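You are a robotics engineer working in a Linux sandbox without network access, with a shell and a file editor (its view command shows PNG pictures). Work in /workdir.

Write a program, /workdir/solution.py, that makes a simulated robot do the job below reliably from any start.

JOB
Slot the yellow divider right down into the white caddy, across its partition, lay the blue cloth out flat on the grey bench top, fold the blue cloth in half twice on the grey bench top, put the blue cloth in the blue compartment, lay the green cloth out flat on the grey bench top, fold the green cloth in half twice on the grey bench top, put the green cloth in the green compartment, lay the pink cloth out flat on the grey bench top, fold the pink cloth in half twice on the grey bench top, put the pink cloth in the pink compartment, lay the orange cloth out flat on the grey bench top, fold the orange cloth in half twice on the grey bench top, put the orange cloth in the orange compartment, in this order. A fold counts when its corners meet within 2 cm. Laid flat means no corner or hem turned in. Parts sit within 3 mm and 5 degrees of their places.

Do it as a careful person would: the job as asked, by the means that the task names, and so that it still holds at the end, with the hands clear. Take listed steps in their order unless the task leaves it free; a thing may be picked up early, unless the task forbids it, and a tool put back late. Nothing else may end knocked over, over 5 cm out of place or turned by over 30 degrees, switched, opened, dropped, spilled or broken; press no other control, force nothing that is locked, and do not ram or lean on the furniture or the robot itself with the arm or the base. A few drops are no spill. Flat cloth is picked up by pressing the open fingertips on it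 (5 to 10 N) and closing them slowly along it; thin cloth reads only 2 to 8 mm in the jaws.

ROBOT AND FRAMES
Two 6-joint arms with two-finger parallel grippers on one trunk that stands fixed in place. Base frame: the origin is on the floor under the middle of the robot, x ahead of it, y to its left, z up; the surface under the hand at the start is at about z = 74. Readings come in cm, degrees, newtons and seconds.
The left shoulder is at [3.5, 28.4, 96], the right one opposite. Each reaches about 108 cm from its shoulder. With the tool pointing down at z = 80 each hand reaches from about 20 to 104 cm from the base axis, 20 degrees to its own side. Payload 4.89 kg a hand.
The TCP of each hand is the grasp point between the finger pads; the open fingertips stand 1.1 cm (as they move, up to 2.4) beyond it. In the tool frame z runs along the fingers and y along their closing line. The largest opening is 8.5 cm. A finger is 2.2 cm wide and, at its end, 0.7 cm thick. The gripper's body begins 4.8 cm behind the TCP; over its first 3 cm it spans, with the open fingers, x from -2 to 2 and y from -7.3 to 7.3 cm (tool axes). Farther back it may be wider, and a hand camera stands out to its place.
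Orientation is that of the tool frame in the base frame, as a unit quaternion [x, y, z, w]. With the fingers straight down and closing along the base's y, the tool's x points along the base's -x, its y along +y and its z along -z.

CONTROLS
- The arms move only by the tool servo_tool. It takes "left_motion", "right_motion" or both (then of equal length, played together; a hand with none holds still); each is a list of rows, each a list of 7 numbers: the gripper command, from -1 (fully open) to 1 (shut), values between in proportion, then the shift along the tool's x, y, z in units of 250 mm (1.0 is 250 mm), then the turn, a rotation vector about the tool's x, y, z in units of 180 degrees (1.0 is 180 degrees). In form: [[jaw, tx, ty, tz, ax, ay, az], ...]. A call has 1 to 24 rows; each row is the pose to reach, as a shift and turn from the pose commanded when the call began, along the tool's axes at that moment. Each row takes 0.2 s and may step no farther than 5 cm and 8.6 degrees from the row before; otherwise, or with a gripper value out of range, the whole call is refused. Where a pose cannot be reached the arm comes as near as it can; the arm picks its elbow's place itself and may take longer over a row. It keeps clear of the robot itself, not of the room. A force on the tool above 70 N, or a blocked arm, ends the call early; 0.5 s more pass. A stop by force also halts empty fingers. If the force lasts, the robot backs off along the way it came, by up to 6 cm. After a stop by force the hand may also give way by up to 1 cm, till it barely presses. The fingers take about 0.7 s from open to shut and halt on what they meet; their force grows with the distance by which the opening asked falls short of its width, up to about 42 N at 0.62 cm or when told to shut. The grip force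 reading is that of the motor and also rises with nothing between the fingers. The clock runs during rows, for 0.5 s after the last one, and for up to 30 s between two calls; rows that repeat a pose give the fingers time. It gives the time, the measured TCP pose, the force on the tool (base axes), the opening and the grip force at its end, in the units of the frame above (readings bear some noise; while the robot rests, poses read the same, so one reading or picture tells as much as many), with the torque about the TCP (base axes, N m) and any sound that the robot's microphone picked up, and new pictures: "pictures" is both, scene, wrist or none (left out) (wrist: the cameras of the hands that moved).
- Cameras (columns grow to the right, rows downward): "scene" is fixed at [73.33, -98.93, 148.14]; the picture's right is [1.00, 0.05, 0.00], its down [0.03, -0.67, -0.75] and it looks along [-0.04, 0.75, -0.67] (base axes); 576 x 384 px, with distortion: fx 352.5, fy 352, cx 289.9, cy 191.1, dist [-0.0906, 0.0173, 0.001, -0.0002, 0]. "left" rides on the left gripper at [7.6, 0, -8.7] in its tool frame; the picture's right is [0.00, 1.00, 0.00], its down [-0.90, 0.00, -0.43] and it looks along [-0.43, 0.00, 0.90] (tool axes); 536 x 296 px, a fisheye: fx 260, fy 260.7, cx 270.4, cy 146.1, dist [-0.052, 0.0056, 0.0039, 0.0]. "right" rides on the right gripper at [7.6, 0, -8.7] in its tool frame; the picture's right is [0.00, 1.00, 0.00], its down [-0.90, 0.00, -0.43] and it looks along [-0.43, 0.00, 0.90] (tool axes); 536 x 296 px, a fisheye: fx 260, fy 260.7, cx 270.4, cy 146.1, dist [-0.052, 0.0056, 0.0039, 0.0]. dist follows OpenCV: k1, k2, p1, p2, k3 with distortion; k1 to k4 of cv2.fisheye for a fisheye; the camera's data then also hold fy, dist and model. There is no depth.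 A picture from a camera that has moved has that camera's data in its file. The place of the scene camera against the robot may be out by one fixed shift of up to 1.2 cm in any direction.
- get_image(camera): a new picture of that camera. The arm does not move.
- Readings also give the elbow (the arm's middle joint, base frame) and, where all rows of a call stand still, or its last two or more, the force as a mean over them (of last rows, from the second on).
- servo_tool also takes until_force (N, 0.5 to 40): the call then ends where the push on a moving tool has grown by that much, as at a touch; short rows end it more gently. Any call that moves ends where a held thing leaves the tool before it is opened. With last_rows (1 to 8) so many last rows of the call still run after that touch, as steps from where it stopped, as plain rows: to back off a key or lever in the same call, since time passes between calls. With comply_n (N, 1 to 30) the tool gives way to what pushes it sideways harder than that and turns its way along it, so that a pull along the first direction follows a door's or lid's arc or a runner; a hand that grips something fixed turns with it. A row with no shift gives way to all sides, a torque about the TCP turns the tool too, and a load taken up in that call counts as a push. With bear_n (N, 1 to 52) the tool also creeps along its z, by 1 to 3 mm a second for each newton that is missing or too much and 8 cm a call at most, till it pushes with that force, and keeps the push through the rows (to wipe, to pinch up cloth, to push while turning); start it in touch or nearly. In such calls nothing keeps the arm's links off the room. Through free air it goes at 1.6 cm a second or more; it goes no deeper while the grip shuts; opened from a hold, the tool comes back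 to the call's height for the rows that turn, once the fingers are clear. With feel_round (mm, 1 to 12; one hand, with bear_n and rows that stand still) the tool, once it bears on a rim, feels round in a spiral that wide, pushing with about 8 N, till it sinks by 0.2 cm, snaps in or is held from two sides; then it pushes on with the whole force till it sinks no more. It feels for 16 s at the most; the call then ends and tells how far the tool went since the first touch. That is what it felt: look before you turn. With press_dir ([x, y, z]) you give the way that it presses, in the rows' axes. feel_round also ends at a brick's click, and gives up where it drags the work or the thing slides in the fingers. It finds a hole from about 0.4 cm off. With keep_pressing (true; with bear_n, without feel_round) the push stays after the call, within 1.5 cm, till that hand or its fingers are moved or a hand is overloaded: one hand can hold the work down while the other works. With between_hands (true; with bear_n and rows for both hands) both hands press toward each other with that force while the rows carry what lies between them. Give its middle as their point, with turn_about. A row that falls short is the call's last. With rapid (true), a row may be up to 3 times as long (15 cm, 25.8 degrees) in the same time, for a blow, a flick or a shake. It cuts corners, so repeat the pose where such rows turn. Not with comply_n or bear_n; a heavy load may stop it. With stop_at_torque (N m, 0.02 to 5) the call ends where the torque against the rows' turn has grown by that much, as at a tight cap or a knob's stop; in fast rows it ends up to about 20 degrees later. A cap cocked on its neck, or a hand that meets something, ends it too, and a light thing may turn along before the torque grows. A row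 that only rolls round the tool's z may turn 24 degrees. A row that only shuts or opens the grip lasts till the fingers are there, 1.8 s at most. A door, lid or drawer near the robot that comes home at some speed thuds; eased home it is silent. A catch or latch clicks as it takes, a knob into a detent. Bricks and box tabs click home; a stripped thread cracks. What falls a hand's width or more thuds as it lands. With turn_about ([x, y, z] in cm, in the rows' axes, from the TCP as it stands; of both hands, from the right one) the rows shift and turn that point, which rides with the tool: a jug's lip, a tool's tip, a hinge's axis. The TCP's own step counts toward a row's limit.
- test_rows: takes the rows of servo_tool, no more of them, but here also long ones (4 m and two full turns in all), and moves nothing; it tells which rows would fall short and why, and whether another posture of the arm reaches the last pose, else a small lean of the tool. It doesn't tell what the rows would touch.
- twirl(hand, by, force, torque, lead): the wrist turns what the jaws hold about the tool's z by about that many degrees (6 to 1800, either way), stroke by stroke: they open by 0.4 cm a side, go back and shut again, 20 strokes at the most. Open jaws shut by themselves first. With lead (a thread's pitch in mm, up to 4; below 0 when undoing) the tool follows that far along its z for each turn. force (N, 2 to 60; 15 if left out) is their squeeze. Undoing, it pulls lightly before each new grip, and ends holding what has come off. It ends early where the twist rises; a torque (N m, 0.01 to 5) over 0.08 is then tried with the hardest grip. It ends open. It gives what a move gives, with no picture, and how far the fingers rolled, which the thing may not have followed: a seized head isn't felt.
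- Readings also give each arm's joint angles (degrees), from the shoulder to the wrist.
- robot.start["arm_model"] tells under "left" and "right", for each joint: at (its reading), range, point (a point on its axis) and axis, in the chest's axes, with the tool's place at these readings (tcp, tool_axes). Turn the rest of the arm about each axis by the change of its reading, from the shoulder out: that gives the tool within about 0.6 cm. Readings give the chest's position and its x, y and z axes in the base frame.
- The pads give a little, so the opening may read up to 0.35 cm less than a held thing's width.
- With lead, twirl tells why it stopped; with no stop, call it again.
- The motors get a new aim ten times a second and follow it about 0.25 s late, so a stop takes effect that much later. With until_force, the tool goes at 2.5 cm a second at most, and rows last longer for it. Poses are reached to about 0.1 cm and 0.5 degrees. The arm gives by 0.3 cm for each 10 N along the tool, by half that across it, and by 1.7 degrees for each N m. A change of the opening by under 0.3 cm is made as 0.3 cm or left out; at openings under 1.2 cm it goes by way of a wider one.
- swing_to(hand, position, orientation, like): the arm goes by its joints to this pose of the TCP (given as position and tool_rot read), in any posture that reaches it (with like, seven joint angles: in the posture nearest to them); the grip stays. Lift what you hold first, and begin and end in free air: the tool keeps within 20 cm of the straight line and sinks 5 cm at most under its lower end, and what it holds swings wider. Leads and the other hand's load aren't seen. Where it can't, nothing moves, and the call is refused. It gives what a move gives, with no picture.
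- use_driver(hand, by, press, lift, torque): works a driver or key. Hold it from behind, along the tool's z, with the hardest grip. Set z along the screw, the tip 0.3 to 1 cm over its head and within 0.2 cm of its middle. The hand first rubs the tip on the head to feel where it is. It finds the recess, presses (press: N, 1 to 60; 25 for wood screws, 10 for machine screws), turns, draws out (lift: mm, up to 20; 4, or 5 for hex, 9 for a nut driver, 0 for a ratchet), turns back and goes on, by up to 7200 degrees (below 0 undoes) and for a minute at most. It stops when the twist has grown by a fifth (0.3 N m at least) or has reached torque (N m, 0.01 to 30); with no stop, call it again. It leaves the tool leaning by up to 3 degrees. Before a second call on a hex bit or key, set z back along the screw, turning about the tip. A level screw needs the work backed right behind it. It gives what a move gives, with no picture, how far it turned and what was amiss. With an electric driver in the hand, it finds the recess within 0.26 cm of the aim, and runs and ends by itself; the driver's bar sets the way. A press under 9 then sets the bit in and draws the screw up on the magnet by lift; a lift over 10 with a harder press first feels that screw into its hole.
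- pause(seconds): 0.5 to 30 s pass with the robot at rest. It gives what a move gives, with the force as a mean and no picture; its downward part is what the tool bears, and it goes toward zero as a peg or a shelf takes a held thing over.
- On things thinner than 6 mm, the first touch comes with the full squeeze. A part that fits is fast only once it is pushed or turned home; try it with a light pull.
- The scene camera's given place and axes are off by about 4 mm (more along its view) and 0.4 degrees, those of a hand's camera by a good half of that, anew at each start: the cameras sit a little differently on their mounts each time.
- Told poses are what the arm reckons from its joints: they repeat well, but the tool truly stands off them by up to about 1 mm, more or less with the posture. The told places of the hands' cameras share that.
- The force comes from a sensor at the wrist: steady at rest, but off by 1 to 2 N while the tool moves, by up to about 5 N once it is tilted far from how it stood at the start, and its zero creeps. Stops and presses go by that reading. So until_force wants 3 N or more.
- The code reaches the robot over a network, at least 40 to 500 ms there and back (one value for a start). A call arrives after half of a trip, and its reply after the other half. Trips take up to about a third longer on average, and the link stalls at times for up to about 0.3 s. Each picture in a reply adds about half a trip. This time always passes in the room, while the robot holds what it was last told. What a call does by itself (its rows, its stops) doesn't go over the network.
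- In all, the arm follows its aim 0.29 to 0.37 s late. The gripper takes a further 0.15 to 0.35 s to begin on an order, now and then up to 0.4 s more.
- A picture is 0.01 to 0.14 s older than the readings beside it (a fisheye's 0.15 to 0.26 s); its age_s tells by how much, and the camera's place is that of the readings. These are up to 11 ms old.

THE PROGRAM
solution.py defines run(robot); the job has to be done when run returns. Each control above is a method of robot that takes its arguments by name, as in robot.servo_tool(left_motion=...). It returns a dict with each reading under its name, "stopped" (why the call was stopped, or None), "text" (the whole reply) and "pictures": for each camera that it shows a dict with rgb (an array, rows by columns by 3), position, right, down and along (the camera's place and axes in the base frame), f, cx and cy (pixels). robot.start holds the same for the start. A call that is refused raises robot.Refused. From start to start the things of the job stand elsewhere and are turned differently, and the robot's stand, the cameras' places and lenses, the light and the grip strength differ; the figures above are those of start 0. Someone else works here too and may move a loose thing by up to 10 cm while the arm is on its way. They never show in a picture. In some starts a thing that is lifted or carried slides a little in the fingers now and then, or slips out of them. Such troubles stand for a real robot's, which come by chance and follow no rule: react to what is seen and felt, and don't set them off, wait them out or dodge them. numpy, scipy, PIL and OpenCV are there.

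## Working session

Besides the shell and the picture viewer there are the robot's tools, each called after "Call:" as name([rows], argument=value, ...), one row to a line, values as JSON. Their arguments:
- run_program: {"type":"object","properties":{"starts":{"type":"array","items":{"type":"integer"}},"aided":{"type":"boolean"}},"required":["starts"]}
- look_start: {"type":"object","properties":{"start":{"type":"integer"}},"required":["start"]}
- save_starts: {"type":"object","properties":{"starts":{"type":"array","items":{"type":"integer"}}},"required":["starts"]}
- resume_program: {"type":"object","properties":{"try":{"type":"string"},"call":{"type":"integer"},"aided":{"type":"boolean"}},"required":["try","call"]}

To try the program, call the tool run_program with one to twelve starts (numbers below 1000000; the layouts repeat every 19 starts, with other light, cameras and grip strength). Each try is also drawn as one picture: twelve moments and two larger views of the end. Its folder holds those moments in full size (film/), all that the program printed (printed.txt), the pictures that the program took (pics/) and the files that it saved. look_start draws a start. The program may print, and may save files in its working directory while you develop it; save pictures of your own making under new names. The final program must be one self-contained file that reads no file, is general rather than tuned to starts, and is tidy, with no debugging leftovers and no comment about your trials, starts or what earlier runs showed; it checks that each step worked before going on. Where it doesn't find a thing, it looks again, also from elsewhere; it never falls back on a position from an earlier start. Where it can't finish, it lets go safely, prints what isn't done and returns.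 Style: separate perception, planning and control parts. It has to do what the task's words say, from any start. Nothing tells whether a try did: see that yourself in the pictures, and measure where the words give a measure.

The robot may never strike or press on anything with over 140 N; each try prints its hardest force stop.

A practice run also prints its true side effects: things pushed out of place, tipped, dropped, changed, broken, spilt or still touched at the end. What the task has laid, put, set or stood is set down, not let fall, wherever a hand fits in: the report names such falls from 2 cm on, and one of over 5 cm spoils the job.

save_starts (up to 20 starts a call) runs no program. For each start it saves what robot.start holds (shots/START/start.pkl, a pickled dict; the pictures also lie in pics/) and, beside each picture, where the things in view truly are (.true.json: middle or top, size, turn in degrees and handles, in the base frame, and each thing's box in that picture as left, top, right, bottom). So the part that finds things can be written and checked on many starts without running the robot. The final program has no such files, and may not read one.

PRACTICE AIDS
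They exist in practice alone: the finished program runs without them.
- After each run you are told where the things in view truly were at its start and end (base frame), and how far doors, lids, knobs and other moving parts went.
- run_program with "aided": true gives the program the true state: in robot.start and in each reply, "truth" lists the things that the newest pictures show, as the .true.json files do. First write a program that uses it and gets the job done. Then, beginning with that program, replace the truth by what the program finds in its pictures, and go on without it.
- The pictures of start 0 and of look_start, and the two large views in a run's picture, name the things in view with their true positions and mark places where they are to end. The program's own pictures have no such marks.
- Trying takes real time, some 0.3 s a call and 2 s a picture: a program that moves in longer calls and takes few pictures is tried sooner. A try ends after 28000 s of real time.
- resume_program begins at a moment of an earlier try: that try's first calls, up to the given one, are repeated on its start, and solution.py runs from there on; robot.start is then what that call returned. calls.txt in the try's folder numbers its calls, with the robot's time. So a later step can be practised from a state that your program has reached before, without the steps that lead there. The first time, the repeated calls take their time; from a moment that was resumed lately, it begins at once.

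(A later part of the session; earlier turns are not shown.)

Call:
run_program(starts=[133,134,135,137,144,146], aided=true)

```text
start 133: the program ran to its end; ended at 787 s after 280 calls; force stops 0; side effects: none; picture: runs/015_start133/film.png
truly, at the start (base frame, cm): yellow divider middle [64.0, -21.0, 77.2], turned -90.0 degrees; blue cloth middle [54.7, 20.2, 75.8], its own corners [[59.8, 21.9, 74.1], [52.1, 24.4, 74.1], [45.1, 11.2, 74.3], [65.0, 14.9, 74.1]], 36% lying open; grey bench top top [70.0, -12.7, 74.0], turned -90.0 degrees; blue compartment top [55.6, -33.6, 74.4], turned -90.0 degrees; green cloth middle [74.4, 30.7, 75.7], its own corners [[78.0, 31.1, 74.1], [74.8, 24.8, 74.1], [80.7, 28.3, 77.3], [77.4, 41.4, 74.1]], 24% lying open; green compartment top [55.6, -50.4, 74.4], turned -90.0 degrees; pink cloth middle [86.8, 13.6, 75.4], its own corners [[82.6, 21.9, 74.1], [83.2, 12.2, 74.1], [92.4, 2.3, 74.1], [97.4, 11.3, 74.5]], 29% lying open; pink compartment top [72.4, -33.6, 74.4], turned -90.0 degrees; orange cloth middle [86.2, -12.5, 75.5], its own corners [[84.2, -3.4, 74.1], [90.4, -11.4, 74.1], [91.0, -22.7, 74.5], [74.4, -9.6, 74.1]], 38% lying open; orange compartment top [72.4, -50.4, 74.4], turned -90.0 degrees; white cloth caddy middle [64.0, -42.0, 76.0], turned -90.0 degrees; divider stand middle [64.0, -21.0, 75.1], turned -90.0 degrees
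truly, at the end (base frame, cm): yellow divider middle [63.8, -41.9, 77.0], turned -90.0 degrees; blue cloth middle [56.1, -33.2, 74.8], its own corners [[63.5, -27.9, 75.0], [61.3, -26.8, 74.5], [61.0, -26.7, 74.5], [62.4, -28.4, 75.2]], 27% lying open; grey bench top top [70.0, -12.7, 74.0], turned -90.0 degrees; blue compartment top [55.5, -33.5, 74.4], turned -90.0 degrees; green cloth middle [75.7, -27.8, 77.1], its own corners [[83.5, -27.4, 76.3], [71.5, -25.9, 75.8], [77.5, -30.3, 80.8], [78.6, -19.5, 74.1]], 22% lying open; green compartment top [55.5, -50.3, 74.4], turned -90.0 degrees; pink cloth middle [72.7, -33.5, 75.7], its own corners [[79.3, -31.0, 80.2], [79.1, -29.5, 79.4], [76.4, -26.0, 74.7], [77.6, -33.7, 78.9]], 26% lying open; pink compartment top [72.3, -33.4, 74.4], turned -90.0 degrees; orange cloth middle [60.2, 1.1, 74.4], its own corners [[71.8, -12.3, 74.3], [50.8, -10.5, 74.5], [50.1, 13.8, 75.2], [70.5, 11.0, 76.3]], 82% lying open; orange compartment top [72.3, -50.2, 74.4], turned -90.0 degrees; divider stand middle [64.0, -20.9, 75.1], turned -90.0 degrees; white cloth caddy middle [63.9, -41.8, 76.0], turned -90.0 degrees

start 134: the program ran to its end; ended at 814 s after 272 calls; force stops 0; side effects: none; picture: runs/015_start134/film.png
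truly, at the start (base frame, cm): yellow divider middle [64.0, -16.0, 77.2], turned -90.0 degrees; blue cloth middle [54.8, 25.2, 75.8], its own corners [[59.8, 26.9, 74.1], [52.1, 29.3, 74.1], [45.1, 16.2, 74.3], [65.0, 19.9, 74.1]], 36% lying open; grey bench top top [70.0, -7.7, 74.0], turned -90.0 degrees; blue compartment top [55.6, -28.6, 74.4], turned -90.0 degrees; green cloth middle [74.2, 36.4, 75.7], its own corners [[77.2, 35.9, 74.1], [71.4, 27.7, 76.2], [79.7, 33.1, 78.0], [76.8, 47.6, 74.1]], 25% lying open; green compartment top [55.6, -45.4, 74.4], turned -90.0 degrees; pink cloth middle [90.0, 17.8, 75.4], its own corners [[85.2, 23.8, 74.1], [84.4, 16.0, 74.1], [97.6, 8.1, 74.1], [98.3, 11.3, 74.2]], 26% lying open; pink compartment top [72.4, -28.6, 74.4], turned -90.0 degrees; orange cloth middle [86.2, -7.5, 75.5], its own corners [[84.2, 1.5, 74.1], [90.4, -6.4, 74.1], [91.0, -17.7, 74.5], [74.4, -4.6, 74.1]], 38% lying open; orange compartment top [72.4, -45.4, 74.4], turned -90.0 degrees; white cloth caddy middle [64.0, -37.0, 76.0], turned -90.0 degrees; divider stand middle [64.0, -16.0, 75.1], turned -90.0 degrees
truly, at the end (base frame, cm): yellow divider middle [63.8, -37.0, 77.0], turned -90.0 degrees; blue cloth middle [55.7, -28.6, 74.9], its own corners [[61.8, -22.8, 75.0], [61.4, -23.1, 74.5], [63.3, -23.8, 74.8], [61.4, -22.8, 74.6]], 27% lying open; grey bench top top [70.0, -7.7, 74.0], turned -90.0 degrees; blue compartment top [55.4, -28.6, 74.4], turned -90.0 degrees; green cloth middle [49.5, -2.7, 74.2], its own corners [[41.4, 8.0, 71.2], [49.3, -5.1, 74.1], [63.7, 2.8, 74.2], [59.1, -7.4, 75.1]], 42% lying open; green compartment top [55.5, -45.4, 74.4], turned -90.0 degrees; pink cloth middle [56.2, 26.7, 74.8],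 its own corners [[61.0, 34.7, 74.1], [65.3, 16.8, 74.1], [65.1, 31.0, 74.5], [45.1, 32.1, 75.8]], 38% lying open; pink compartment top [72.2, -28.5, 74.4], turned -90.0 degrees; orange cloth middle [72.8, -45.0, 75.0], its own corners [[77.3, -38.4, 74.5], [77.1, -39.2, 76.1], [80.4, -39.8, 76.6], [77.7, -38.7, 74.5]], 28% lying open; orange compartment top [72.3, -45.3, 74.4], turned -90.0 degrees; white cloth caddy middle [63.9, -37.0, 76.0], turned -90.0 degrees; divider stand middle [64.0, -16.0, 75.1], turned -90.0 degrees

start 135: the program ran to its end; ended at 609 s after 241 calls; force stops 0; side effects: cloth pink on the floor; picture: runs/015_start135/film.png
truly, at the start (base frame, cm): yellow divider middle [59.0, -21.0, 77.2], turned -90.0 degrees; blue cloth middle [49.7, 20.2, 75.8], its own corners [[54.8, 21.9, 74.1], [47.1, 24.4, 74.1], [40.1, 11.2, 74.3], [60.0, 14.9, 74.1]], 36% lying open; grey bench top top [65.0, -12.7, 74.0], turned -90.0 degrees; blue compartment top [50.6, -33.6, 74.4], turned -90.0 degrees; green cloth middle [69.5, 30.8, 75.8], its own corners [[71.8, 30.5, 74.1], [69.8, 24.2, 74.3], [74.8, 31.1, 78.0], [73.5, 40.8, 74.1]], 22% lying open; green compartment top [50.6, -50.4, 74.4], turned -90.0 degrees; pink cloth middle [82.7, 11.2, 75.4], its own corners [[78.9, 18.1, 74.1], [79.5, 10.3, 74.1], [89.2, -0.2, 74.1], [80.2, 9.2, 75.0]], 22% lying open; pink compartment top [67.4, -33.6, 74.4], turned -90.0 degrees; orange cloth middle [81.2, -12.5, 75.5], its own corners [[79.2, -3.4, 74.1], [85.4, -11.4, 74.1], [86.0, -22.7, 74.5], [69.4, -9.6, 74.1]], 38% lying open; orange compartment top [67.4, -50.4, 74.4], turned -90.0 degrees; white cloth caddy middle [59.0, -42.0, 76.0], turned -90.0 degrees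; divider stand middle [59.0, -21.0, 75.1], turned -90.0 degrees
truly, at the end (base frame, cm): yellow divider middle [58.8, -41.8, 78.8], turned -90.0 degrees; blue cloth middle [51.1, -33.5, 75.0], its own corners [[59.4, -29.6, 74.5], [55.8, -27.2, 74.8], [56.5, -26.9, 74.6], [57.1, -27.7, 75.1]], 29% lying open; grey bench top top [65.0, -12.7, 74.0], turned -90.0 degrees; blue compartment top [51.3, -33.3, 74.4], turned -90.0 degrees; green cloth middle [53.6, 9.3, 74.3], its own corners [[41.6, 22.1, 74.1], [61.4, 20.7, 74.1], [65.6, -3.7, 74.5], [42.2, -1.7, 75.8]], 91% lying open; green compartment top [51.3, -50.1, 74.4], turned -90.0 degrees; pink cloth middle [36.9, -1.1, 0.8], its own corners [[38.7, 14.0, 0.7], [31.8, -2.2, 0.1], [38.7, -18.6, 0.3], [44.9, -0.5, 0.1]], 35% lying open; pink compartment top [68.1, -33.4, 74.4], turned -90.0 degrees; orange cloth middle [67.7, -50.0, 75.0], its own corners [[72.1, -42.9, 74.8], [73.9, -44.2, 75.6], [74.5, -44.4, 74.8], [74.4, -44.8, 74.7]], 26% lying open; orange compartment top [68.1, -50.2, 74.4], turned -90.0 degrees; white cloth caddy middle [59.7, -41.7, 76.0], turned -90.0 degrees; divider stand middle [59.0, -20.7, 75.1], turned -90.0 degrees

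start 137: the program ran to its end; ended at 720 s after 281 calls; force stops 0; side effects: none; picture: runs/015_start137/film.png
truly, at the start (base frame, cm): yellow divider middle [54.0, -21.0, 77.2], turned -90.0 degrees; blue cloth middle [44.7, 20.2, 75.8], its own corners [[49.8, 21.9, 74.1], [42.1, 24.3, 74.1], [35.1, 11.2, 74.3], [55.0, 14.9, 74.1]], 36% lying open; grey bench top top [60.0, -12.7, 74.0], turned -90.0 degrees; blue compartment top [45.6, -33.6, 74.4], turned -90.0 degrees; green cloth middle [64.0, 30.7, 75.8], its own corners [[67.1, 31.2, 74.1], [64.9, 24.2, 74.1], [69.5, 27.5, 77.5], [69.0, 39.3, 74.1]], 23% lying open; green compartment top [45.6, -50.4, 74.4], turned -90.0 degrees; pink cloth middle [78.2, 12.8, 75.4], its own corners [[73.9, 19.5, 74.1], [71.7, 11.4, 74.1], [84.6, 2.1, 74.1], [87.1, 7.4, 74.5]], 29% lying open; pink compartment top [62.4, -33.6, 74.4], turned -90.0 degrees; orange cloth middle [76.2, -12.5, 75.5], its own corners [[74.2, -3.4, 74.1], [80.4, -11.4, 74.1], [81.0, -22.7, 74.5], [64.4, -9.6, 74.1]], 38% lying open; orange compartment top [62.4, -50.4, 74.4], turned -90.0 degrees; white cloth caddy middle [54.0, -42.0, 76.0], turned -90.0 degrees; divider stand middle [54.0, -21.0, 75.1], turned -90.0 degrees
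truly, at the end (base frame, cm): yellow divider middle [53.8, -41.8, 77.0], turned -90.0 degrees; blue cloth middle [45.9, -32.9, 74.8], its own corners [[52.2, -27.7, 74.9], [51.4, -25.8, 74.5], [50.9, -25.5, 74.5], [52.0, -27.9, 75.4]], 27% lying open; grey bench top top [60.0, -12.7, 74.0], turned -90.0 degrees; blue compartment top [45.4, -33.4, 74.4], turned -90.0 degrees; green cloth middle [69.9, 6.1, 74.8], its own corners [[60.7, 13.2, 74.1], [73.1, 16.1, 75.1], [77.8, -6.3, 76.2], [58.9, -0.8, 74.1]], 52% lying open; green compartment top [45.5, -50.2, 74.4], turned -90.0 degrees; pink cloth middle [55.4, -2.8, 74.6], its own corners [[69.2, 7.7, 76.0], [64.2, -14.9, 74.1], [43.1, -15.2, 74.4], [46.9, 8.9, 74.1]], 83% lying open; pink compartment top [62.2, -33.4, 74.4], turned -90.0 degrees; orange cloth middle [55.7, 24.1, 74.4], its own corners [[48.2, 39.8, 74.2], [40.3, 15.3, 74.1], [64.5, 9.6, 75.5], [66.7, 34.4, 74.1]], 88% lying open; orange compartment top [62.3, -50.2, 74.4], turned -90.0 degrees; white cloth caddy middle [53.8, -41.8, 76.0], turned -90.0 degrees

start 144: the program ran to its end; ended at 729 s after 277 calls; force stops 0; side effects: none; picture: runs/015_start144/film.png
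truly, at the start (base frame, cm): yellow divider middle [64.0, -26.0, 77.2], turned -90.0 degrees; blue cloth middle [54.7, 15.2, 75.8], its own corners [[59.8, 16.9, 74.1], [52.1, 19.4, 74.1], [45.1, 6.2, 74.3], [65.0, 9.9, 74.1]], 36% lying open; grey bench top top [70.0, -17.7, 74.0], turned -90.0 degrees; blue compartment top [55.6, -38.6, 74.4], turned -90.0 degrees; green cloth middle [74.5, 26.7, 75.8], its own corners [[77.3, 26.2, 74.1], [75.3, 19.3, 74.4], [79.8, 23.8, 78.0], [75.1, 38.8, 74.1]], 23% lying open; green compartment top [55.6, -55.4, 74.4], turned -90.0 degrees; pink cloth middle [85.3, 7.6, 75.2], its own corners [[81.3, 14.0, 74.1], [80.4, 6.9, 74.1], [90.2, -4.0, 74.1], [94.1, 2.7, 75.3]], 25% lying open; pink compartment top [72.4, -38.6, 74.4], turned -90.0 degrees; orange cloth middle [86.2, -17.5, 75.5], its own corners [[84.2, -8.4, 74.1], [90.4, -16.4, 74.1], [91.0, -27.7, 74.5], [74.4, -14.6, 74.1]], 38% lying open; orange compartment top [72.4, -55.4, 74.4], turned -90.0 degrees; white cloth caddy middle [64.0, -47.0, 76.0], turned -90.0 degrees; divider stand middle [64.0, -26.0, 75.1], turned -90.0 degrees
truly, at the end (base frame, cm): yellow divider middle [63.8, -47.0, 77.0], turned -90.0 degrees; blue cloth middle [59.0, -38.8, 76.1], its own corners [[66.8, -31.2, 74.5], [66.7, -45.6, 74.5], [62.5, -32.8, 74.6], [61.2, -33.1, 74.7]], 34% lying open; grey bench top top [70.0, -17.7, 74.0], turned -90.0 degrees; blue compartment top [55.4, -38.6, 74.4], turned -90.0 degrees; green cloth middle [58.5, 7.4, 75.2], its own corners [[61.4, 16.6, 74.4], [47.5, -0.6, 76.7], [64.5, -3.3, 75.6], [52.4, 10.8, 74.6]], 39% lying open; green compartment top [55.5, -55.4, 74.4], turned -90.0 degrees; pink cloth middle [72.0, -38.0, 75.0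], its own corners [[79.1, -42.5, 75.0], [77.7, -43.6, 74.8], [76.6, -45.8, 74.5], [78.4, -42.7, 74.5]], 27% lying open; pink compartment top [72.2, -38.4, 74.4], turned -90.0 degrees; orange cloth middle [72.4, -55.0, 74.9], its own corners [[79.9, -49.8, 75.0], [77.7, -49.1, 75.9], [78.2, -48.9, 76.1], [77.8, -48.9, 74.5]], 26% lying open; orange compartment top [72.3, -55.2, 74.4], turned -90.0 degrees; white cloth caddy middle [63.9, -46.9, 76.0], turned -90.0 degrees; divider stand middle [64.0, -25.9, 75.1], turned -90.0 degrees

start 146: the program ran to its end; ended at 595 s after 213 calls; force stops 0; side effects: cloth green on the floor; cloth pink on the floor; picture: runs/015_start146/film.png
truly, at the start (base frame, cm): yellow divider middle [69.0, -16.0, 77.2], turned -90.0 degrees; blue cloth middle [59.8, 25.2, 75.8], its own corners [[64.8, 26.9, 74.1], [57.1, 29.3, 74.1], [50.1, 16.2, 74.3], [70.0, 19.9, 74.1]], 36% lying open; grey bench top top [75.0, -7.7, 74.0], turned -90.0 degrees; blue compartment top [60.6, -28.6, 74.4], turned -90.0 degrees; green cloth middle [78.7, 36.3, 75.7], its own corners [[82.2, 36.0, 74.1], [80.5, 29.6, 74.4], [83.6, 34.7, 79.4], [82.6, 47.0, 74.1]], 27% lying open; green compartment top [60.6, -45.4, 74.4], turned -90.0 degrees; pink cloth middle [92.3, 18.5, 75.3], its own corners [[86.2, 22.8, 74.3], [85.2, 16.6, 74.1], [100.9, 9.9, 74.1], [101.8, 12.9, 74.2]], 27% lying open; pink compartment top [77.4, -28.6, 74.4], turned -90.0 degrees; orange cloth middle [91.2, -7.5, 75.5], its own corners [[89.2, 1.5, 74.1], [95.4, -6.4, 74.1], [96.0, -17.7, 74.5], [79.4, -4.6, 74.1]], 38% lying open; orange compartment top [77.4, -45.4, 74.4], turned -90.0 degrees; white cloth caddy middle [69.0, -37.0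, 76.0], turned -90.0 degrees; divider stand middle [69.0, -16.0, 75.1], turned -90.0 degrees
truly, at the end (base frame, cm): yellow divider middle [68.7, -37.1, 77.0], turned -90.0 degrees; blue cloth middle [64.0, -29.4, 76.1], its own corners [[75.0, -30.2, 74.5], [63.9, -31.3, 74.6], [67.7, -23.3, 74.5], [66.8, -22.7, 75.4]], 31% lying open; grey bench top top [75.0, -7.7, 74.0], turned -90.0 degrees; blue compartment top [60.4, -28.7, 74.4], turned -90.0 degrees; green cloth middle [50.4, 3.7, 0.8], its own corners [[53.1, 17.8, 0.2], [47.7, 6.2, 0.1], [51.1, -11.2, 0.1], [64.2, 2.4, 0.1]], 50% lying open; green compartment top [60.4, -45.5, 74.4], turned -90.0 degrees; pink cloth middle [45.9, 8.4, 1.6], its own corners [[40.3, 20.5, 0.5], [49.4, 8.1, 1.9], [44.4, -7.6, 0.1], [37.6, 12.0, 0.1]], 40% lying open; pink compartment top [77.2, -28.7, 74.4], turned -90.0 degrees; orange cloth middle [50.8, 5.2, 71.5], its own corners [[47.7, 21.0, 67.8], [60.9, 12.4, 74.1], [51.3, -9.4, 74.3], [47.7, -2.5, 59.1]], 49% lying open; orange compartment top [77.2, -45.5, 74.4], turned -90.0 degrees; divider stand middle [69.0, -16.0, 75.1], turned -90.0 degrees; white cloth caddy middle [68.8, -37.1, 76.0], turned -90.0 degrees
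```

```bash
cd /workdir && python3 sheet.py 015 9 > /tmp/s015.txt; cut -c1-230 /tmp/s015.txt | grep -v 'VAR DIV\|VAR CAD' | head -100
```

```text
== 015_start133
VAR FLOOR 74.26701632081485 74.3700047999904 [-0.81 -0.09 4.23] 
VAR SLOT [0.01 -0.01 0.6 ] TRUE yellow divider [63.8 -41.9 77.0] -90.0 0 TRUE white cloth caddy [63.9 -41.8 76.0] -90.0 0 
30 blue 0.15 | t68 0.36 > 2 way180 t40 s10 d4.0 W [0.24 0.19] SPAN 19.0 
43 blue 0.15 | t111 [25.3 25. 25.1 25.5] 0.4 | T [25.3 25.2 25.2 25.1 35.9 35.4] [0.5 0.1 1.2 0.1] 0.98 top1.2 > 2 way-45 t35 s0 d8 W [0.27 0.24] 
56 blue 0.4 | t142 [25.5 12.5 25.5 12.7] 0.4 | T [25.5 0.3 25.2 0.4 25.7 25.0] [0.1 1. 1.8 0.3] 0.51 top1.8 > 2 way-180 t0 s9 d6 W [0.49 0.41] 
70 blue 0.7 | t176 [12.5 12.6 12.9 12.6] 0.4 | T [0.8 0.6 1.4 0.8 1.3 0.8] [0.1 0.1 0.1 0.4] 0.26 top1.8 
80 blue 1.0 | DONE | T [2.5 0.3 2.2 1.2 2.8 1.9] [1. 0.5 0.5 1.2] 0.27 top2.1 
82 green 0.15 | t206 0.23 > 2 way180 t40 s10 d4.0 W [0.27 0.35] SPAN 14.4 
95 green 0.15 | t246 0.27 > 2 way180 t40 s10 d4.0 W [0.24 0.27] SPAN 19.6 
108 green 0.15 | t288 [25. 23.6 24.5 24.5] 2.5 | T [22.6 21.2 24.3 23.1 35.4 28.7] [0.2 0.1 0.1 2.5] 0.91 top2.5 STROKE [50. 18.] 168 1.1 STROKE [46. -0.] 168 1.1 
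114 green 0.15 | t304 [25.2 24.2 24.4 24.7] 2.5 | T [22.9 21.3 24.7 23.7 35.7 29.4] [0.3 0.1 0.1 2.2] 0.93 top2.4 > 2 way180 t40 s0 d4.0 W [0.24 0.24] SPAN 19.4 
127 green 0.15 | t342 [24.7 25.2 25.4 24.8] 1.1 | T [24.1 23.6 24.6 24.9 35.6 33.1] [0.1 1.3 0.2 0.1] 0.96 top1.3 STROKE [49. -3.] -126 1.6 
VAR TROUBLE it would not lie flat 
134 pink 0.15 | t359 0.29 > 1 way-90 t30 s0 d4.0 W [0.24] 
146 pink 0.15 | t396 0.39 > 2 way180 t40 s3 d4.0 W [0.24 0.32] SPAN 17.4 
159 pink 0.15 | t434 0.43 > 2 way0 t25 s4 d4.0 W [0.19 0.27] SPAN 17.7 
172 pink 0.15 | t471 [24.8 24.7 25.3 25.2] 0.5 | T [24.9 24.6 24.7 24.9 35.3 34.9] [0.1 0.2 0.4 1.5] 0.96 top1.9 > 2 way-120 t35 s0 d8 W [0.27 0.24] 
185 pink 0.4 | t508 [25.8 12.6 25.5 12.6] 0.4 | T [25.5 0.5 24.9 0.7 25.6 24.8] [0.1 0.5 1.2 1.5] 0.5 top2.4 > 2 way180 t0 s6 d6 W [0.43 0.43] 
198 pink 0.7 | t541 [12.7 13.4 14.8 12.6] 0.7 | T [0.2 3.6 1.9 1.5 3.4 1.7] [3.1 1.6 0.3 2.8] 0.27 top3.6 
207 pink 1.0 | DONE | T [1.6 4.4 7.8 3.1 5.9 4.5] [6.2 5.4 0.7 4.9] 0.26 top6.2 
209 orange 0.15 | t568 0.38 > 2 way180 t40 s9 d4.0 W [0.49 0.19] SPAN 28.8 
224 orange 0.15 | t617 0.41 > 2 way180 t40 s5 d4.0 W [0.24 0.41] SPAN 17.1 
237 orange 0.15 | t654 0.44 > 2 way180 t40 s2 d4.0 W [0.24 0.24] SPAN 20.3 
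253 orange 0.15 | t704 [24.8 24.3 25.3 25.1] 2.0 | T [25.4 24.4 23.3 23.7 36.1 32.2] [0.1 0.4 0.6 3.4] 0.95 top3.4 > 2 way180 t40 s0 d4.0 W [0.24 0.24] SPAN 19.7 
266 orange 0.15 | t744 [25.1 24.9 25.1 25.3] 1.2 | T [24.8 25.0 24.4 23.5 35.9 33.1] [0.1 0.1 0.6 0.1] 0.97 top1.0 > 2 way180 t40 s0 d4.0 W [0.19 0.24] SPAN 19.6 
VAR TROUBLE it would not lie flat 
== 015_start134
VAR FLOOR 74.3230715139348 74.3700047999904 [-1.02 -0.03 3.88] 
VAR SLOT [-0.02 -0.01 0.48] TRUE yellow divider [63.8 -37.0 77.0] -90.0 0 TRUE white cloth caddy [63.9 -37.0 76.0] -90.0 0 
30 blue 0.15 | t74 0.36 > 2 way180 t40 s10 d4.0 W [0.2 0.2] SPAN 17.7 
43 blue 0.15 | t127 [23.9 24.8 25.7 25.1] 2.6 | T [25.5 24.7 24.5 22.1 33.3 35.1] [0.1 0.1 1. 0.1] 0.89 top2.4 > 2 way180 t40 s0 d4.0 W [0.2 0.2] SPAN 19.9 
56 blue 0.15 | t160 [25.3 22.8 25.5 22.5] 0.6 | T [24.0 22.3 25.2 22.5 33.5 33.0] [2.1 2.7 0.4 0.1] 0.9 top2.7 STROKE [47. 17.] -172 2.7 STROKE [50. -2.] -172 2.7 
62 blue 0.15 | t178 [25.4 25.1 25.4 25.1] 0.9 | T [25.2 24.9 25.0 24.8 35.3 35.4] [0.2 0.5 0.4 0.1] 0.98 top1.0 > 2 way-60 t35 s0 d8 W [0.2 0.25] 
75 blue 0.4 | t212 [25.6 12.4 25.8 12.7] 1.0 | T [25.2 0.8 25.2 0.4 25.5 24.9] [0.1 1.6 1. 0.1] 0.51 top1.6 > 2 way-180 t0 s6 d6 W [0.45 0.31] 
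88 blue 0.7 | t248 [12.6 12.5 13.4 12.9] 0.7 | T [1.9 3.0 1.1 0.3 1.2 1.9] [0.2 0.1 0.1 0.2] 0.26 top2.6 
97 blue 1.0 | DONE | T [0.5 2.0 2.1 0.4 1.8 0.3] [1. 0.5 0.8 0.6] 0.27 top2.6 
99 green 0.15 | t283 0.24 > 1 way-90 t30 s0 d4.0 W [0.39] 
VAR TROUBLE a hand fell short of its goal 
114 pink 0.15 | t330 0.25 > 1 way65 t30 s0 d4.0 W [0.31] 
128 pink 0.15 | t370 0.52 > 2 way180 t40 s0 d4.0 W [0.0 0.36] 
VAR TROUBLE the fingers hold nothing 
139 pink 0.15 | t402 0.51 > 2 way0 t25 s0 d4.0 W [0.31 0.28] SPAN 22.1 
154 pink 0.15 | t454 [26.3 23.3 22.7 25.5] 5.3 | T [25.3 23.6 17.0 24.2 31.1 32.2] [2.4 1.1 0.1 0.7] 0.81 top2.8 > 2 way0 t25 s0 d4.0 W [0.2 0.28] SPAN 20.3 
167 pink 0.15 | t495 0.61 > 2 way180 t40 s0 d4.0 W [0.2 0.2] SPAN 32.9 
VAR TROUBLE it would not lie flat 
184 orange 0.15 | t552 0.38 > 2 way180 t40 s9 d4.0 W [0.45 0.2] SPAN 27.5 
198 orange 0.15 | t601 0.42 > 2 way180 t40 s6 d4.0 W [0.31 0.31] SPAN 16.0 
211 orange 0.15 | t641 0.46 > 2 way180 t40 s8 d4.0 W [0.64 0.25] SPAN 14.8 
226 orange 0.15 | t680 [25.1 25.2 24.6 25.1] 1.0 | T [23.7 23.7 25.4 25.3 35.6 33.7] [0.1 0.1 0.3 1.6] 0.96 top1.8 > 2 way180 t40 s0 d4.0 W [0.25 0.25] SPAN 19.3 
239 orange 0.15 | t719 [25.2 25.4 25.2 24.7] 0.8 | T [23.8 24.3 25.6 25.2 35.8 34.1] [1.2 1.1 0.7 0.1] 0.96 top1.3 > 2 way-75 t20 s0 d4.2 W [0.25 0.2] 
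249 orange 0.4 | t746 [25.6 12.7 25.3 12.6] 0.6 | T [24.2 1.8 25.7 0.2 25.9 23.9] [0.7 1.9 0.2 0.4] 0.5 top1.9 > 2 way-180 t0 s6 d6 W [0.39 0.31] 
262 orange 0.7 | t780 [12.8 12.9 15. 12.4] 1.8 | T [1.3 3.2 2.7 1.3 4.0 0.9] [0.2 1.7 0.5 0.1] 0.28 top2.7 
272 orange 1.0 | DONE | T [0.8 3.4 2.9 0.5 3.4 0.8] [0.5 2.1 2.6 0.5] 0.28 top3.2 
== 015_start135
VAR FLOOR 74.21480680959446 74.360023999784 [-1.19 0.16 4.39] 
VAR SLOT [-0.11 -0.02 2.35] TRUE yellow divider [58.8 -41.8 78.8] -90.0 6 TRUE white cloth caddy [59.7 -41.7 76.0] -90.0 0 
30 blue 0.15 | t63 0.36 > 2 way180 t40 s10 d4.0 W [0.24 0.24] SPAN 19.0 
43 blue 0.15 | t104 [25. 25.2 25.3 24.9] 0.5 | T [25.5 25.1 24.6 24.9 35.9 34.9] [0.4 0.1 0.1 0.3] 0.97 top1.1 > 2 way-60 t35 s0 d4.2 W [0.2 0.2] 
56 blue 0.4 | t132 [26.6 12.8 25.5 12.6] 1.6 | T [25.7 1.1 25.2 2.1 26.8 24.1] [0.1 0.7 0.9 0.6] 0.52 top1.4 > 2 way-180 t0 s6 d6 W [0.37 0.31] 
69 blue 0.7 | t165 [12. 14.3 15.8 12. ] 3.3 | T [4.5 0.7 1.5 3.4 4.9 1.1] [0.1 0.7 0.4 1.4] 0.28 top2.6 
78 blue 1.0 | DONE | T [4.3 0.8 1.0 3.0 4.0 1.4] [0.5 0.8 0.6 1.1] 0.29 top2.9 
80 green 0.15 | t197 0.21 > 2 way180 t40 s10 d4.0 W [0.44 0.31] 
VAR TROUBLE a hand fell short of its goal 
92 green 0.15 | t232 0.23 > 2 way0 t25 s10 d4.0 W [0.68 0.24] SPAN 19.2 
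107 green 0.15 | t272 0.49 > 2 way0 t25 s10 d4.0 W [0.2 0.54] SPAN 14.4 
122 green 0.15 | t311 [24.3 22.1 25.1 22.8] 0.7 | T [22.3 25.3 21.7 23.5 33.9 31.8] [0.1 1.2 0.3 1.9] 0.86 top2.5 > 2 way180 t40 s0 d4.0 W [0.2 0.2] SPAN 19.2 
135 green 0.15 | t348 [25.3 24.8 25. 24.2] 1.2 | T [24.5 25.1 24.2 23.8 35.4 33.6] [0.6 0.1 0.3 0.9] 0.95 top2.2 > 2 way180 t40 s0 d4.0 W [0.2 0.2] SPAN 19.3 
VAR TROUBLE it would not lie flat 
151 pink 0.15 | t384 0.21 > 2 way180 t40 s4 d4.0 W [0.37 0.2] SPAN 16.0 
VAR TROUBLE the pink cloth is nowhere to be seen 
176 orange 0.15 | t443 0.38 > 2 way0 t25 s10 d4.0 W [0.2 0.2] SPAN 20.3 
189 orange 0.15 | t479 [25.5 25. 25.1 25.2] 0.9 | T [25.5 24.6 24.5 25.5 35.6 35.2] [0.3 0.1 0.1 0.1] 0.97 top1.2 > 2 way0 t25 s0 d4.0 W [0.2 0.2] SPAN 19.9 
203 orange 0.15 | t518 [25.2 25.2 25.5 25.6] 0.7 | T [25.0 25.0 25.2 24.8 35.4 35.4] [0.3 0.5 1. 1. ] 0.99 top1.1 > 2 way-120 t35 s0 d4.2 W [0.2 0.2] 
218 orange 0.4 | t545 [25.7 12.6 25.6 12.7] 0.5 | T [25.3 0.8 25.3 0.5 25.8 24.8] [0.6 0.7 0.1 0.2] 0.52 top1.1 > 2 way180 t0 s16 d6 W [0.44 0.37] 
231 orange 0.7 | t577 [12.5 12.8 13.3 12.9] 0.7 | T [1.9 0.5 1.0 3.1 2.4 1.5] [0.4 1. 0.2 0.5] 0.27 top2.7 
241 orange 1.0 | DONE | T [2.2 0.6 0.4 3.0 2.8 0.8] [0.8 1.6 0.8 0.7] 0.26 top2.9 
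== 015_start137
VAR FLOOR 74.43220115527271 74.39000479999041 [-0.95 0.17 3.96] 
VAR SLOT [-0.03 -0.02 0.52] TRUE yellow divider [53.8 -41.8 77.0] -90.0 0 TRUE white cloth caddy [53.8 -41.8 76.0] -90.0 0 
30 blue 0.15 | t63 0.36 > 2 way180 t40 s10 d4.0 W [0.2 0.2] SPAN 18.4 
43 blue 0.15 | t102 [24.6 22.5 25.4 23.9] 1.9 | T [25.4 20.4 21.2 24.6 32.6 32.0] [0.6 0.1 0.9 0.9] 0.87 top1.9 STROKE [36. 16.] -165 2.0 STROKE [41. -2.] -165 2.0 STROKE [40. 7.] -165 1.2 
51 blue 0.15 | t122 [25.3 25.4 25.1 25. ] 0.5 | T [25.2 25.1 24.9 25.4 35.8 35.3] [0.6 0.1 0.1 0.1] 0.98 top1.0 > 2 way-60 t35 s0 d8 W [0.2 0.2] 
64 blue 0.4 | t156 [25.2 12.7 25.5 12.7] 0.3 | T [25.5 0.8 25.0 0.5 25.4 25.1] [0.1 1. 1.3 1. ] 0.51 top1.3 > 2 way180 t0 s6 d6 W [0.44 0.28] 
77 blue 0.7 | t186 [12.7 12.4 12.8 12.5] 0.7 | T [0.8 0.9 1.6 0.1 1.6 0.7] [0.1 0.1 0.1 0.9] 0.26 top2.3 
86 blue 1.0 | DONE | T [2.1 0.6 2.6 0.3 2.6 2.2] [0.9 0.5 0.5 1.4] 0.27 top2.7 
88 green 0.15 | t208 0.21 > 2 way180 t40 s10 d4.0 W [0.24 0.32] SPAN 13.0 
101 green 0.15 | t241 0.5 > 2 way180 t40 s10 d4.0 W [0.28 0.36] SPAN 18.0 
115 green 0.15 | t281 0.51 > 2 way0 t40 s0 d4.0 W [0.32 0.4] SPAN 20.9 
128 green 0.15 | t315 0.47 > 2 way0 t40 s7 d4.0 W [0.44 0.64] SPAN 17.4 
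141 green 0.15 | t355 [23.9 23.5 23.4 23.9] 3.9 | T [23.7 24.0 17.3 21.1 31.9 28.4] [0.5 0.2 0.1 2.1] 0.79 top2.1 > 2 way0 t40 s2 d4.0 W [0.24 0.52] SPAN 19.2 
VAR TROUBLE it would not lie flat 
157 pink 0.15 | t397 0.27 > 2 way0 t40 s6 d4.0 W [0.32 0.32] SPAN 15.7 
170 pink 0.15 | t435 0.46 > 2 way0 t40 s2 d4.0 W [0.44 0.2] SPAN 19.6 
183 pink 0.15 | t472 0.38 > 2 way0 t40 s10 d4.0 W [0.24 0.2] SPAN 16.3 
196 pink 0.15 | t509 [24.8 24. 23.4 25. ] 1.8 | T [24.3 22.9 24.0 24.2 34.7 32.8] [0.8 0.2 0.2 2.5] 0.88 top2.5 STROKE [67. -10.] 8 1.1 STROKE [64. 9.] 8 1.1 
202 pink 0.15 | t524 [25.3 24.6 23.8 24.7] 1.7 | T [24.7 23.5 24.0 24.6 35.1 33.4] [0.8 0.2 0.2 2.2] 0.9 top2.2 > 2 way0 t40 s0 d4.0 W [0.2 0.2] SPAN 20.1 
VAR TROUBLE it would not lie flat 
218 orange 0.15 | t568 0.37 > 2 way0 t40 s10 d4.0 W [0.2 0.2] SPAN 20.1 
```

```bash
cd /workdir && cut -c1-230 /tmp/s015.txt | grep -v 'VAR DIV\|VAR CAD' | tail -n +101; python3 sheet.py 015_start13[345] 10 0.15 q
```

```text
VAR TROUBLE a hand fell short of its goal 
238 orange 0.15 | t608 [25.2 22.9 25.5 22.7] 0.4 | T [25.7 19.8 25.2 20.7 32.5 32.6] [0.1 0.1 1.2 1.1] 0.9 top1.6 > 2 way0 t25 s0 d4.0 W [0.2 0.24] SPAN 19.8 
252 orange 0.15 | t651 [25.3 24.9 24.8 25. ] 1.0 | T [24.1 23.5 25.7 24.7 35.4 33.8] [1.7 3.4 0.3 0.1] 0.98 top3.4 STROKE [64. 13.] -44 1.4 
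258 orange 0.15 | t664 [24.9 25.4 24.9 25.5] 2.7 | T [23.7 19.4 25.5 24.9 35.2 30.6] [1.6 3.4 0.6 0.1] 0.94 top3.9 > 2 way0 t25 s0 d4.0 W [0.2 0.2] SPAN 19.8 
274 orange 0.15 | t701 [25.6 22.7 25.5 22.9] 0.3 | T [25.8 20.2 24.9 21.9 32.3 33.6] [0.2 0.1 0.7 2.2] 0.91 top2.2 STROKE [62. 13.] -9 2.6 STROKE [65. 32.] -9 2.6 
VAR TROUBLE it would not lie flat 
== 015_start144
VAR FLOOR 74.05462153403619 74.400023999856 [-0.79 0.14 2.84] 
VAR SLOT [-0.05 -0.04 0.48] TRUE yellow divider [63.8 -47.0 77.0] -90.0 0 TRUE white cloth caddy [63.9 -46.9 76.0] -90.0 0 
30 blue 0.15 | t65 0.36 > 2 way180 t40 s10 d4.0 W [0.16 0.2] SPAN 17.7 
43 blue 0.15 | t105 [25.3 25.2 25.4 25.3] 1.1 | T [25.4 24.8 24.0 25.4 35.4 35.0] [0.5 0.1 0.1 1.1] 0.98 top1.1 STROKE [50. -6.] -176 1.2 
47 blue 0.15 | t115 [25.1 25.4 25.5 25.2] 0.7 | T [25.4 25.2 24.5 25.4 35.9 35.0] [0.5 0.1 0.1 1.1] 0.98 top1.1 > 2 way-60 t20 s0 d4.2 W [0.24 0.2] 
57 blue 0.4 | t143 [26.4 12.8 25.6 12.6] 1.2 | T [25.5 1.1 24.9 1.8 26.4 24.2] [0.1 1.6 2.2 1.3] 0.51 top2.2 > 2 way180 t0 s6 d6 W [0.84 0.4] 
70 blue 0.7 | t174 [12.6 13.2 13.5 12.5] 1.3 | T [1.5 1.7 0.2 1.9 1.8 1.9] [0.8 0.1 0.2 2.6] 0.26 top2.6 
79 blue 1.0 | DONE | T [14.6 13.7 1.3 6.0 4.7 14.0] [0.5 0.6 0.6 0.7] 0.34 top5.8 
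81 green 0.15 | t201 0.21 > 2 way0 t25 s10 d4.0 W [0.2 0.44] SPAN 13.7 
94 green 0.15 | t240 0.47 > 2 way0 t25 s1 d4.0 W [0.2 0.2] SPAN 29.8 
108 green 0.15 | t282 0.53 > 2 way0 t25 s0 d4.0 W [0.28 0.2] SPAN 19.1 
121 green 0.15 | t318 [24.9 25.7 24.9 21.5] 3.0 | T [23.4 23.5 20.4 24.7 32.7 32.3] [0.4 1.9 0.2 0.1] 0.86 top3.1 > 2 way180 t40 s1 d4.0 W [0.2 0.08] 
VAR TROUBLE stopped in row 16 (right hand): the held thing left the tool; the commanded pose is now the measured one 
133 green 0.15 | t352 0.31 > 2 way0 t25 s10 d4.0 W [0.4 0.24] SPAN 15.8 
VAR TROUBLE it would not lie flat 
149 pink 0.15 | t398 0.25 > 2 way180 t40 s7 d4.0 W [0.8 0.4] SPAN 17.9 
163 pink 0.15 | t437 [23.7 21.1 24.5 22.1] 5.7 | T [19.8 25.2 11.4 24.8 30.7 27.5] [0.1 0.1 0.3 0.2] 0.7 top2.7 > 2 way180 t40 s6 d4.0 W [0.24 0.2] SPAN 15.9 
176 pink 0.15 | t473 [25.3 23.4 25.1 25.5] 0.8 | T [24.9 25.2 22.5 24.9 35.2 33.7] [0.7 0.3 0.4 0.9] 0.93 top2.2 > 2 way180 t40 s0 d4.0 W [0.2 0.2] SPAN 19.4 
189 pink 0.15 | t512 [25.5 25.2 25.3 24.8] 0.6 | T [25.3 24.4 24.9 25.3 35.5 35.1] [0.1 0.2 0.6 0.3] 0.97 top1.4 > 2 way75 t35 s0 d4.2 W [0.2 0.2] 
202 pink 0.4 | t537 [26.3 12.4 25.9 13.9] 1.3 | T [0.9 25.0 3.5 25.5 24.2 26.3] [0.3 0.6 0.4 0.6] 0.53 top1.8 > 2 way-180 t0 s16 d6 W [0.36 0.32] 
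215 pink 0.7 | t566 [12.9 13.4 15.2 12.5] 2.2 | T [0.7 3.8 3.5 2.0 4.4 2.1] [0.7 1.1 0.1 0.1] 0.27 top2.3 
225 pink 1.0 | DONE | T [1.8 2.5 3.6 0.7 4.1 1.1] [1. 0.8 0.5 0.5] 0.27 top3.0 
227 orange 0.15 | t595 0.38 > 2 way0 t25 s10 d4.0 W [0.2 0.2] SPAN 19.5 
240 orange 0.15 | t636 [25.3 25.2 25.4 25.5] 0.9 | T [25.4 25.1 23.7 24.4 36.0 33.7] [0.1 0.1 0.4 2.9] 0.97 top2.9 > 2 way-120 t35 s0 d8 W [0.2 0.2] 
254 orange 0.4 | t664 [25.7 12.6 25.2 12.8] 0.6 | T [24.9 0.4 24.1 2.1 24.9 24.2] [0.1 1. 1.5 3.1] 0.5 top3.1 > 2 way180 t0 s6 d6 W [1.0 0.4] 
267 orange 0.7 | t694 [13. 12.6 12.6 12.6] 0.3 | T [0.6 0.2 1.6 1.7 0.4 1.8] [2.3 2.7 3.4 1.5] 0.26 top3.4 
277 orange 1.0 | DONE | T [2.3 0.5 0.4 2.3 1.9 0.2] [1. 1.9 2.1 0.5] 0.26 top2.5 
== 015_start146
VAR FLOOR 74.18562589424606 74.340023999856 [-0.9 -0.58 3.86] 
VAR SLOT [-0. -0.04 0.53] TRUE yellow divider [68.7 -37.1 77.0] -90.0 0 TRUE white cloth caddy [68.8 -37.1 76.0] -90.0 0 
30 blue 0.15 | t67 0.36 > 2 way180 t40 s10 d4.0 W [0.2 0.2] SPAN 18.4 
43 blue 0.15 | t108 [25.2 24.8 25.4 24.8] 0.5 | T [25.5 25.2 24.2 25.6 36.1 35.0] [0.1 0.1 0.7 0.5] 0.97 top0.9 > 2 way-75 t20 s0 d8 W [0.25 0.25] 
53 blue 0.4 | t138 [25.6 12.8 25.5 12.5] 0.2 | T [25.5 0.6 25.2 0.6 25.8 25.0] [0.1 0.7 1. 1. ] 0.51 top1.2 > 2 way-180 t0 s6 d6 W [0.55 0.53] 
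66 blue 0.7 | t167 [12.9 12.7 12.8 12.5] 0.2 | T [1.1 0.8 1.0 0.5 1.5 0.6] [0.6 0.1 0.1 1.1] 0.27 top1.9 
75 blue 1.0 | DONE | T [11.2 8.9 1.1 11.1 10.0 9.1] [0.5 0.6 0.5 1.4] 0.31 top5.3 
77 green 0.15 | t196 0.26 > 1 way-90 t30 s0 d4.0 W [0.28] 
VAR TROUBLE a hand fell short of its goal 
92 pink 0.15 | t245 0.26 > 1 way90 t30 s0 d4.0 W [0.95] 
106 pink 0.15 | t280 0.31 > 2 way180 t40 s4 d4.0 W [0.75 0.25] SPAN 19.3 
120 pink 0.15 | t327 0.62 > 2 way180 t40 s1 d4.0 W [0.25 0.2] SPAN 19.2 
133 pink 0.15 | t366 [24.1 24.9 25.5 25.1] 1.1 | T [23.1 25.2 23.8 24.8 33.3 35.2] [0.1 0.1 0.3 0.1] 0.93 top2.4 STROKE [52. 13.] 140 1.2 
137 pink 0.15 | t377 0.39 > 2 way180 t40 s10 d4.0 W [0.2 0.4] SPAN 20.0 
VAR TROUBLE it would not lie flat 
154 orange 0.15 | t426 0.38 > 1 way-90 t30 s0 d4.0 W [0.25] 
168 orange 0.15 | t467 0.46 > 2 way180 t40 s0 d4.0 W [0.2 0.25] SPAN 25.6 
182 orange 0.15 | t512 0.69 > 2 way180 t40 s0 d4.0 W [0.25 0.28] SPAN 19.9 
195 orange 0.15 | t547 [25.5 24.4 25.1 25.1] 1.5 | T [24.0 22.7 25.2 24.7 34.7 33.6] [0.1 0.9 0.3 0.9] 0.94 top3.4 STROKE [49. 15.] 140 1.6 
199 orange 0.15 | t558 [25.3 25. 25.2 24.4] 2.2 | T [22.7 23.0 25.2 25.1 34.6 33.2] [0.1 -1.5 0.6 0.9] 0.94 top2.0 > 2 way180 t40 s0 d4.0 W [0.2 0.25] SPAN 19.5 
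VAR TROUBLE it would not lie flat 
```

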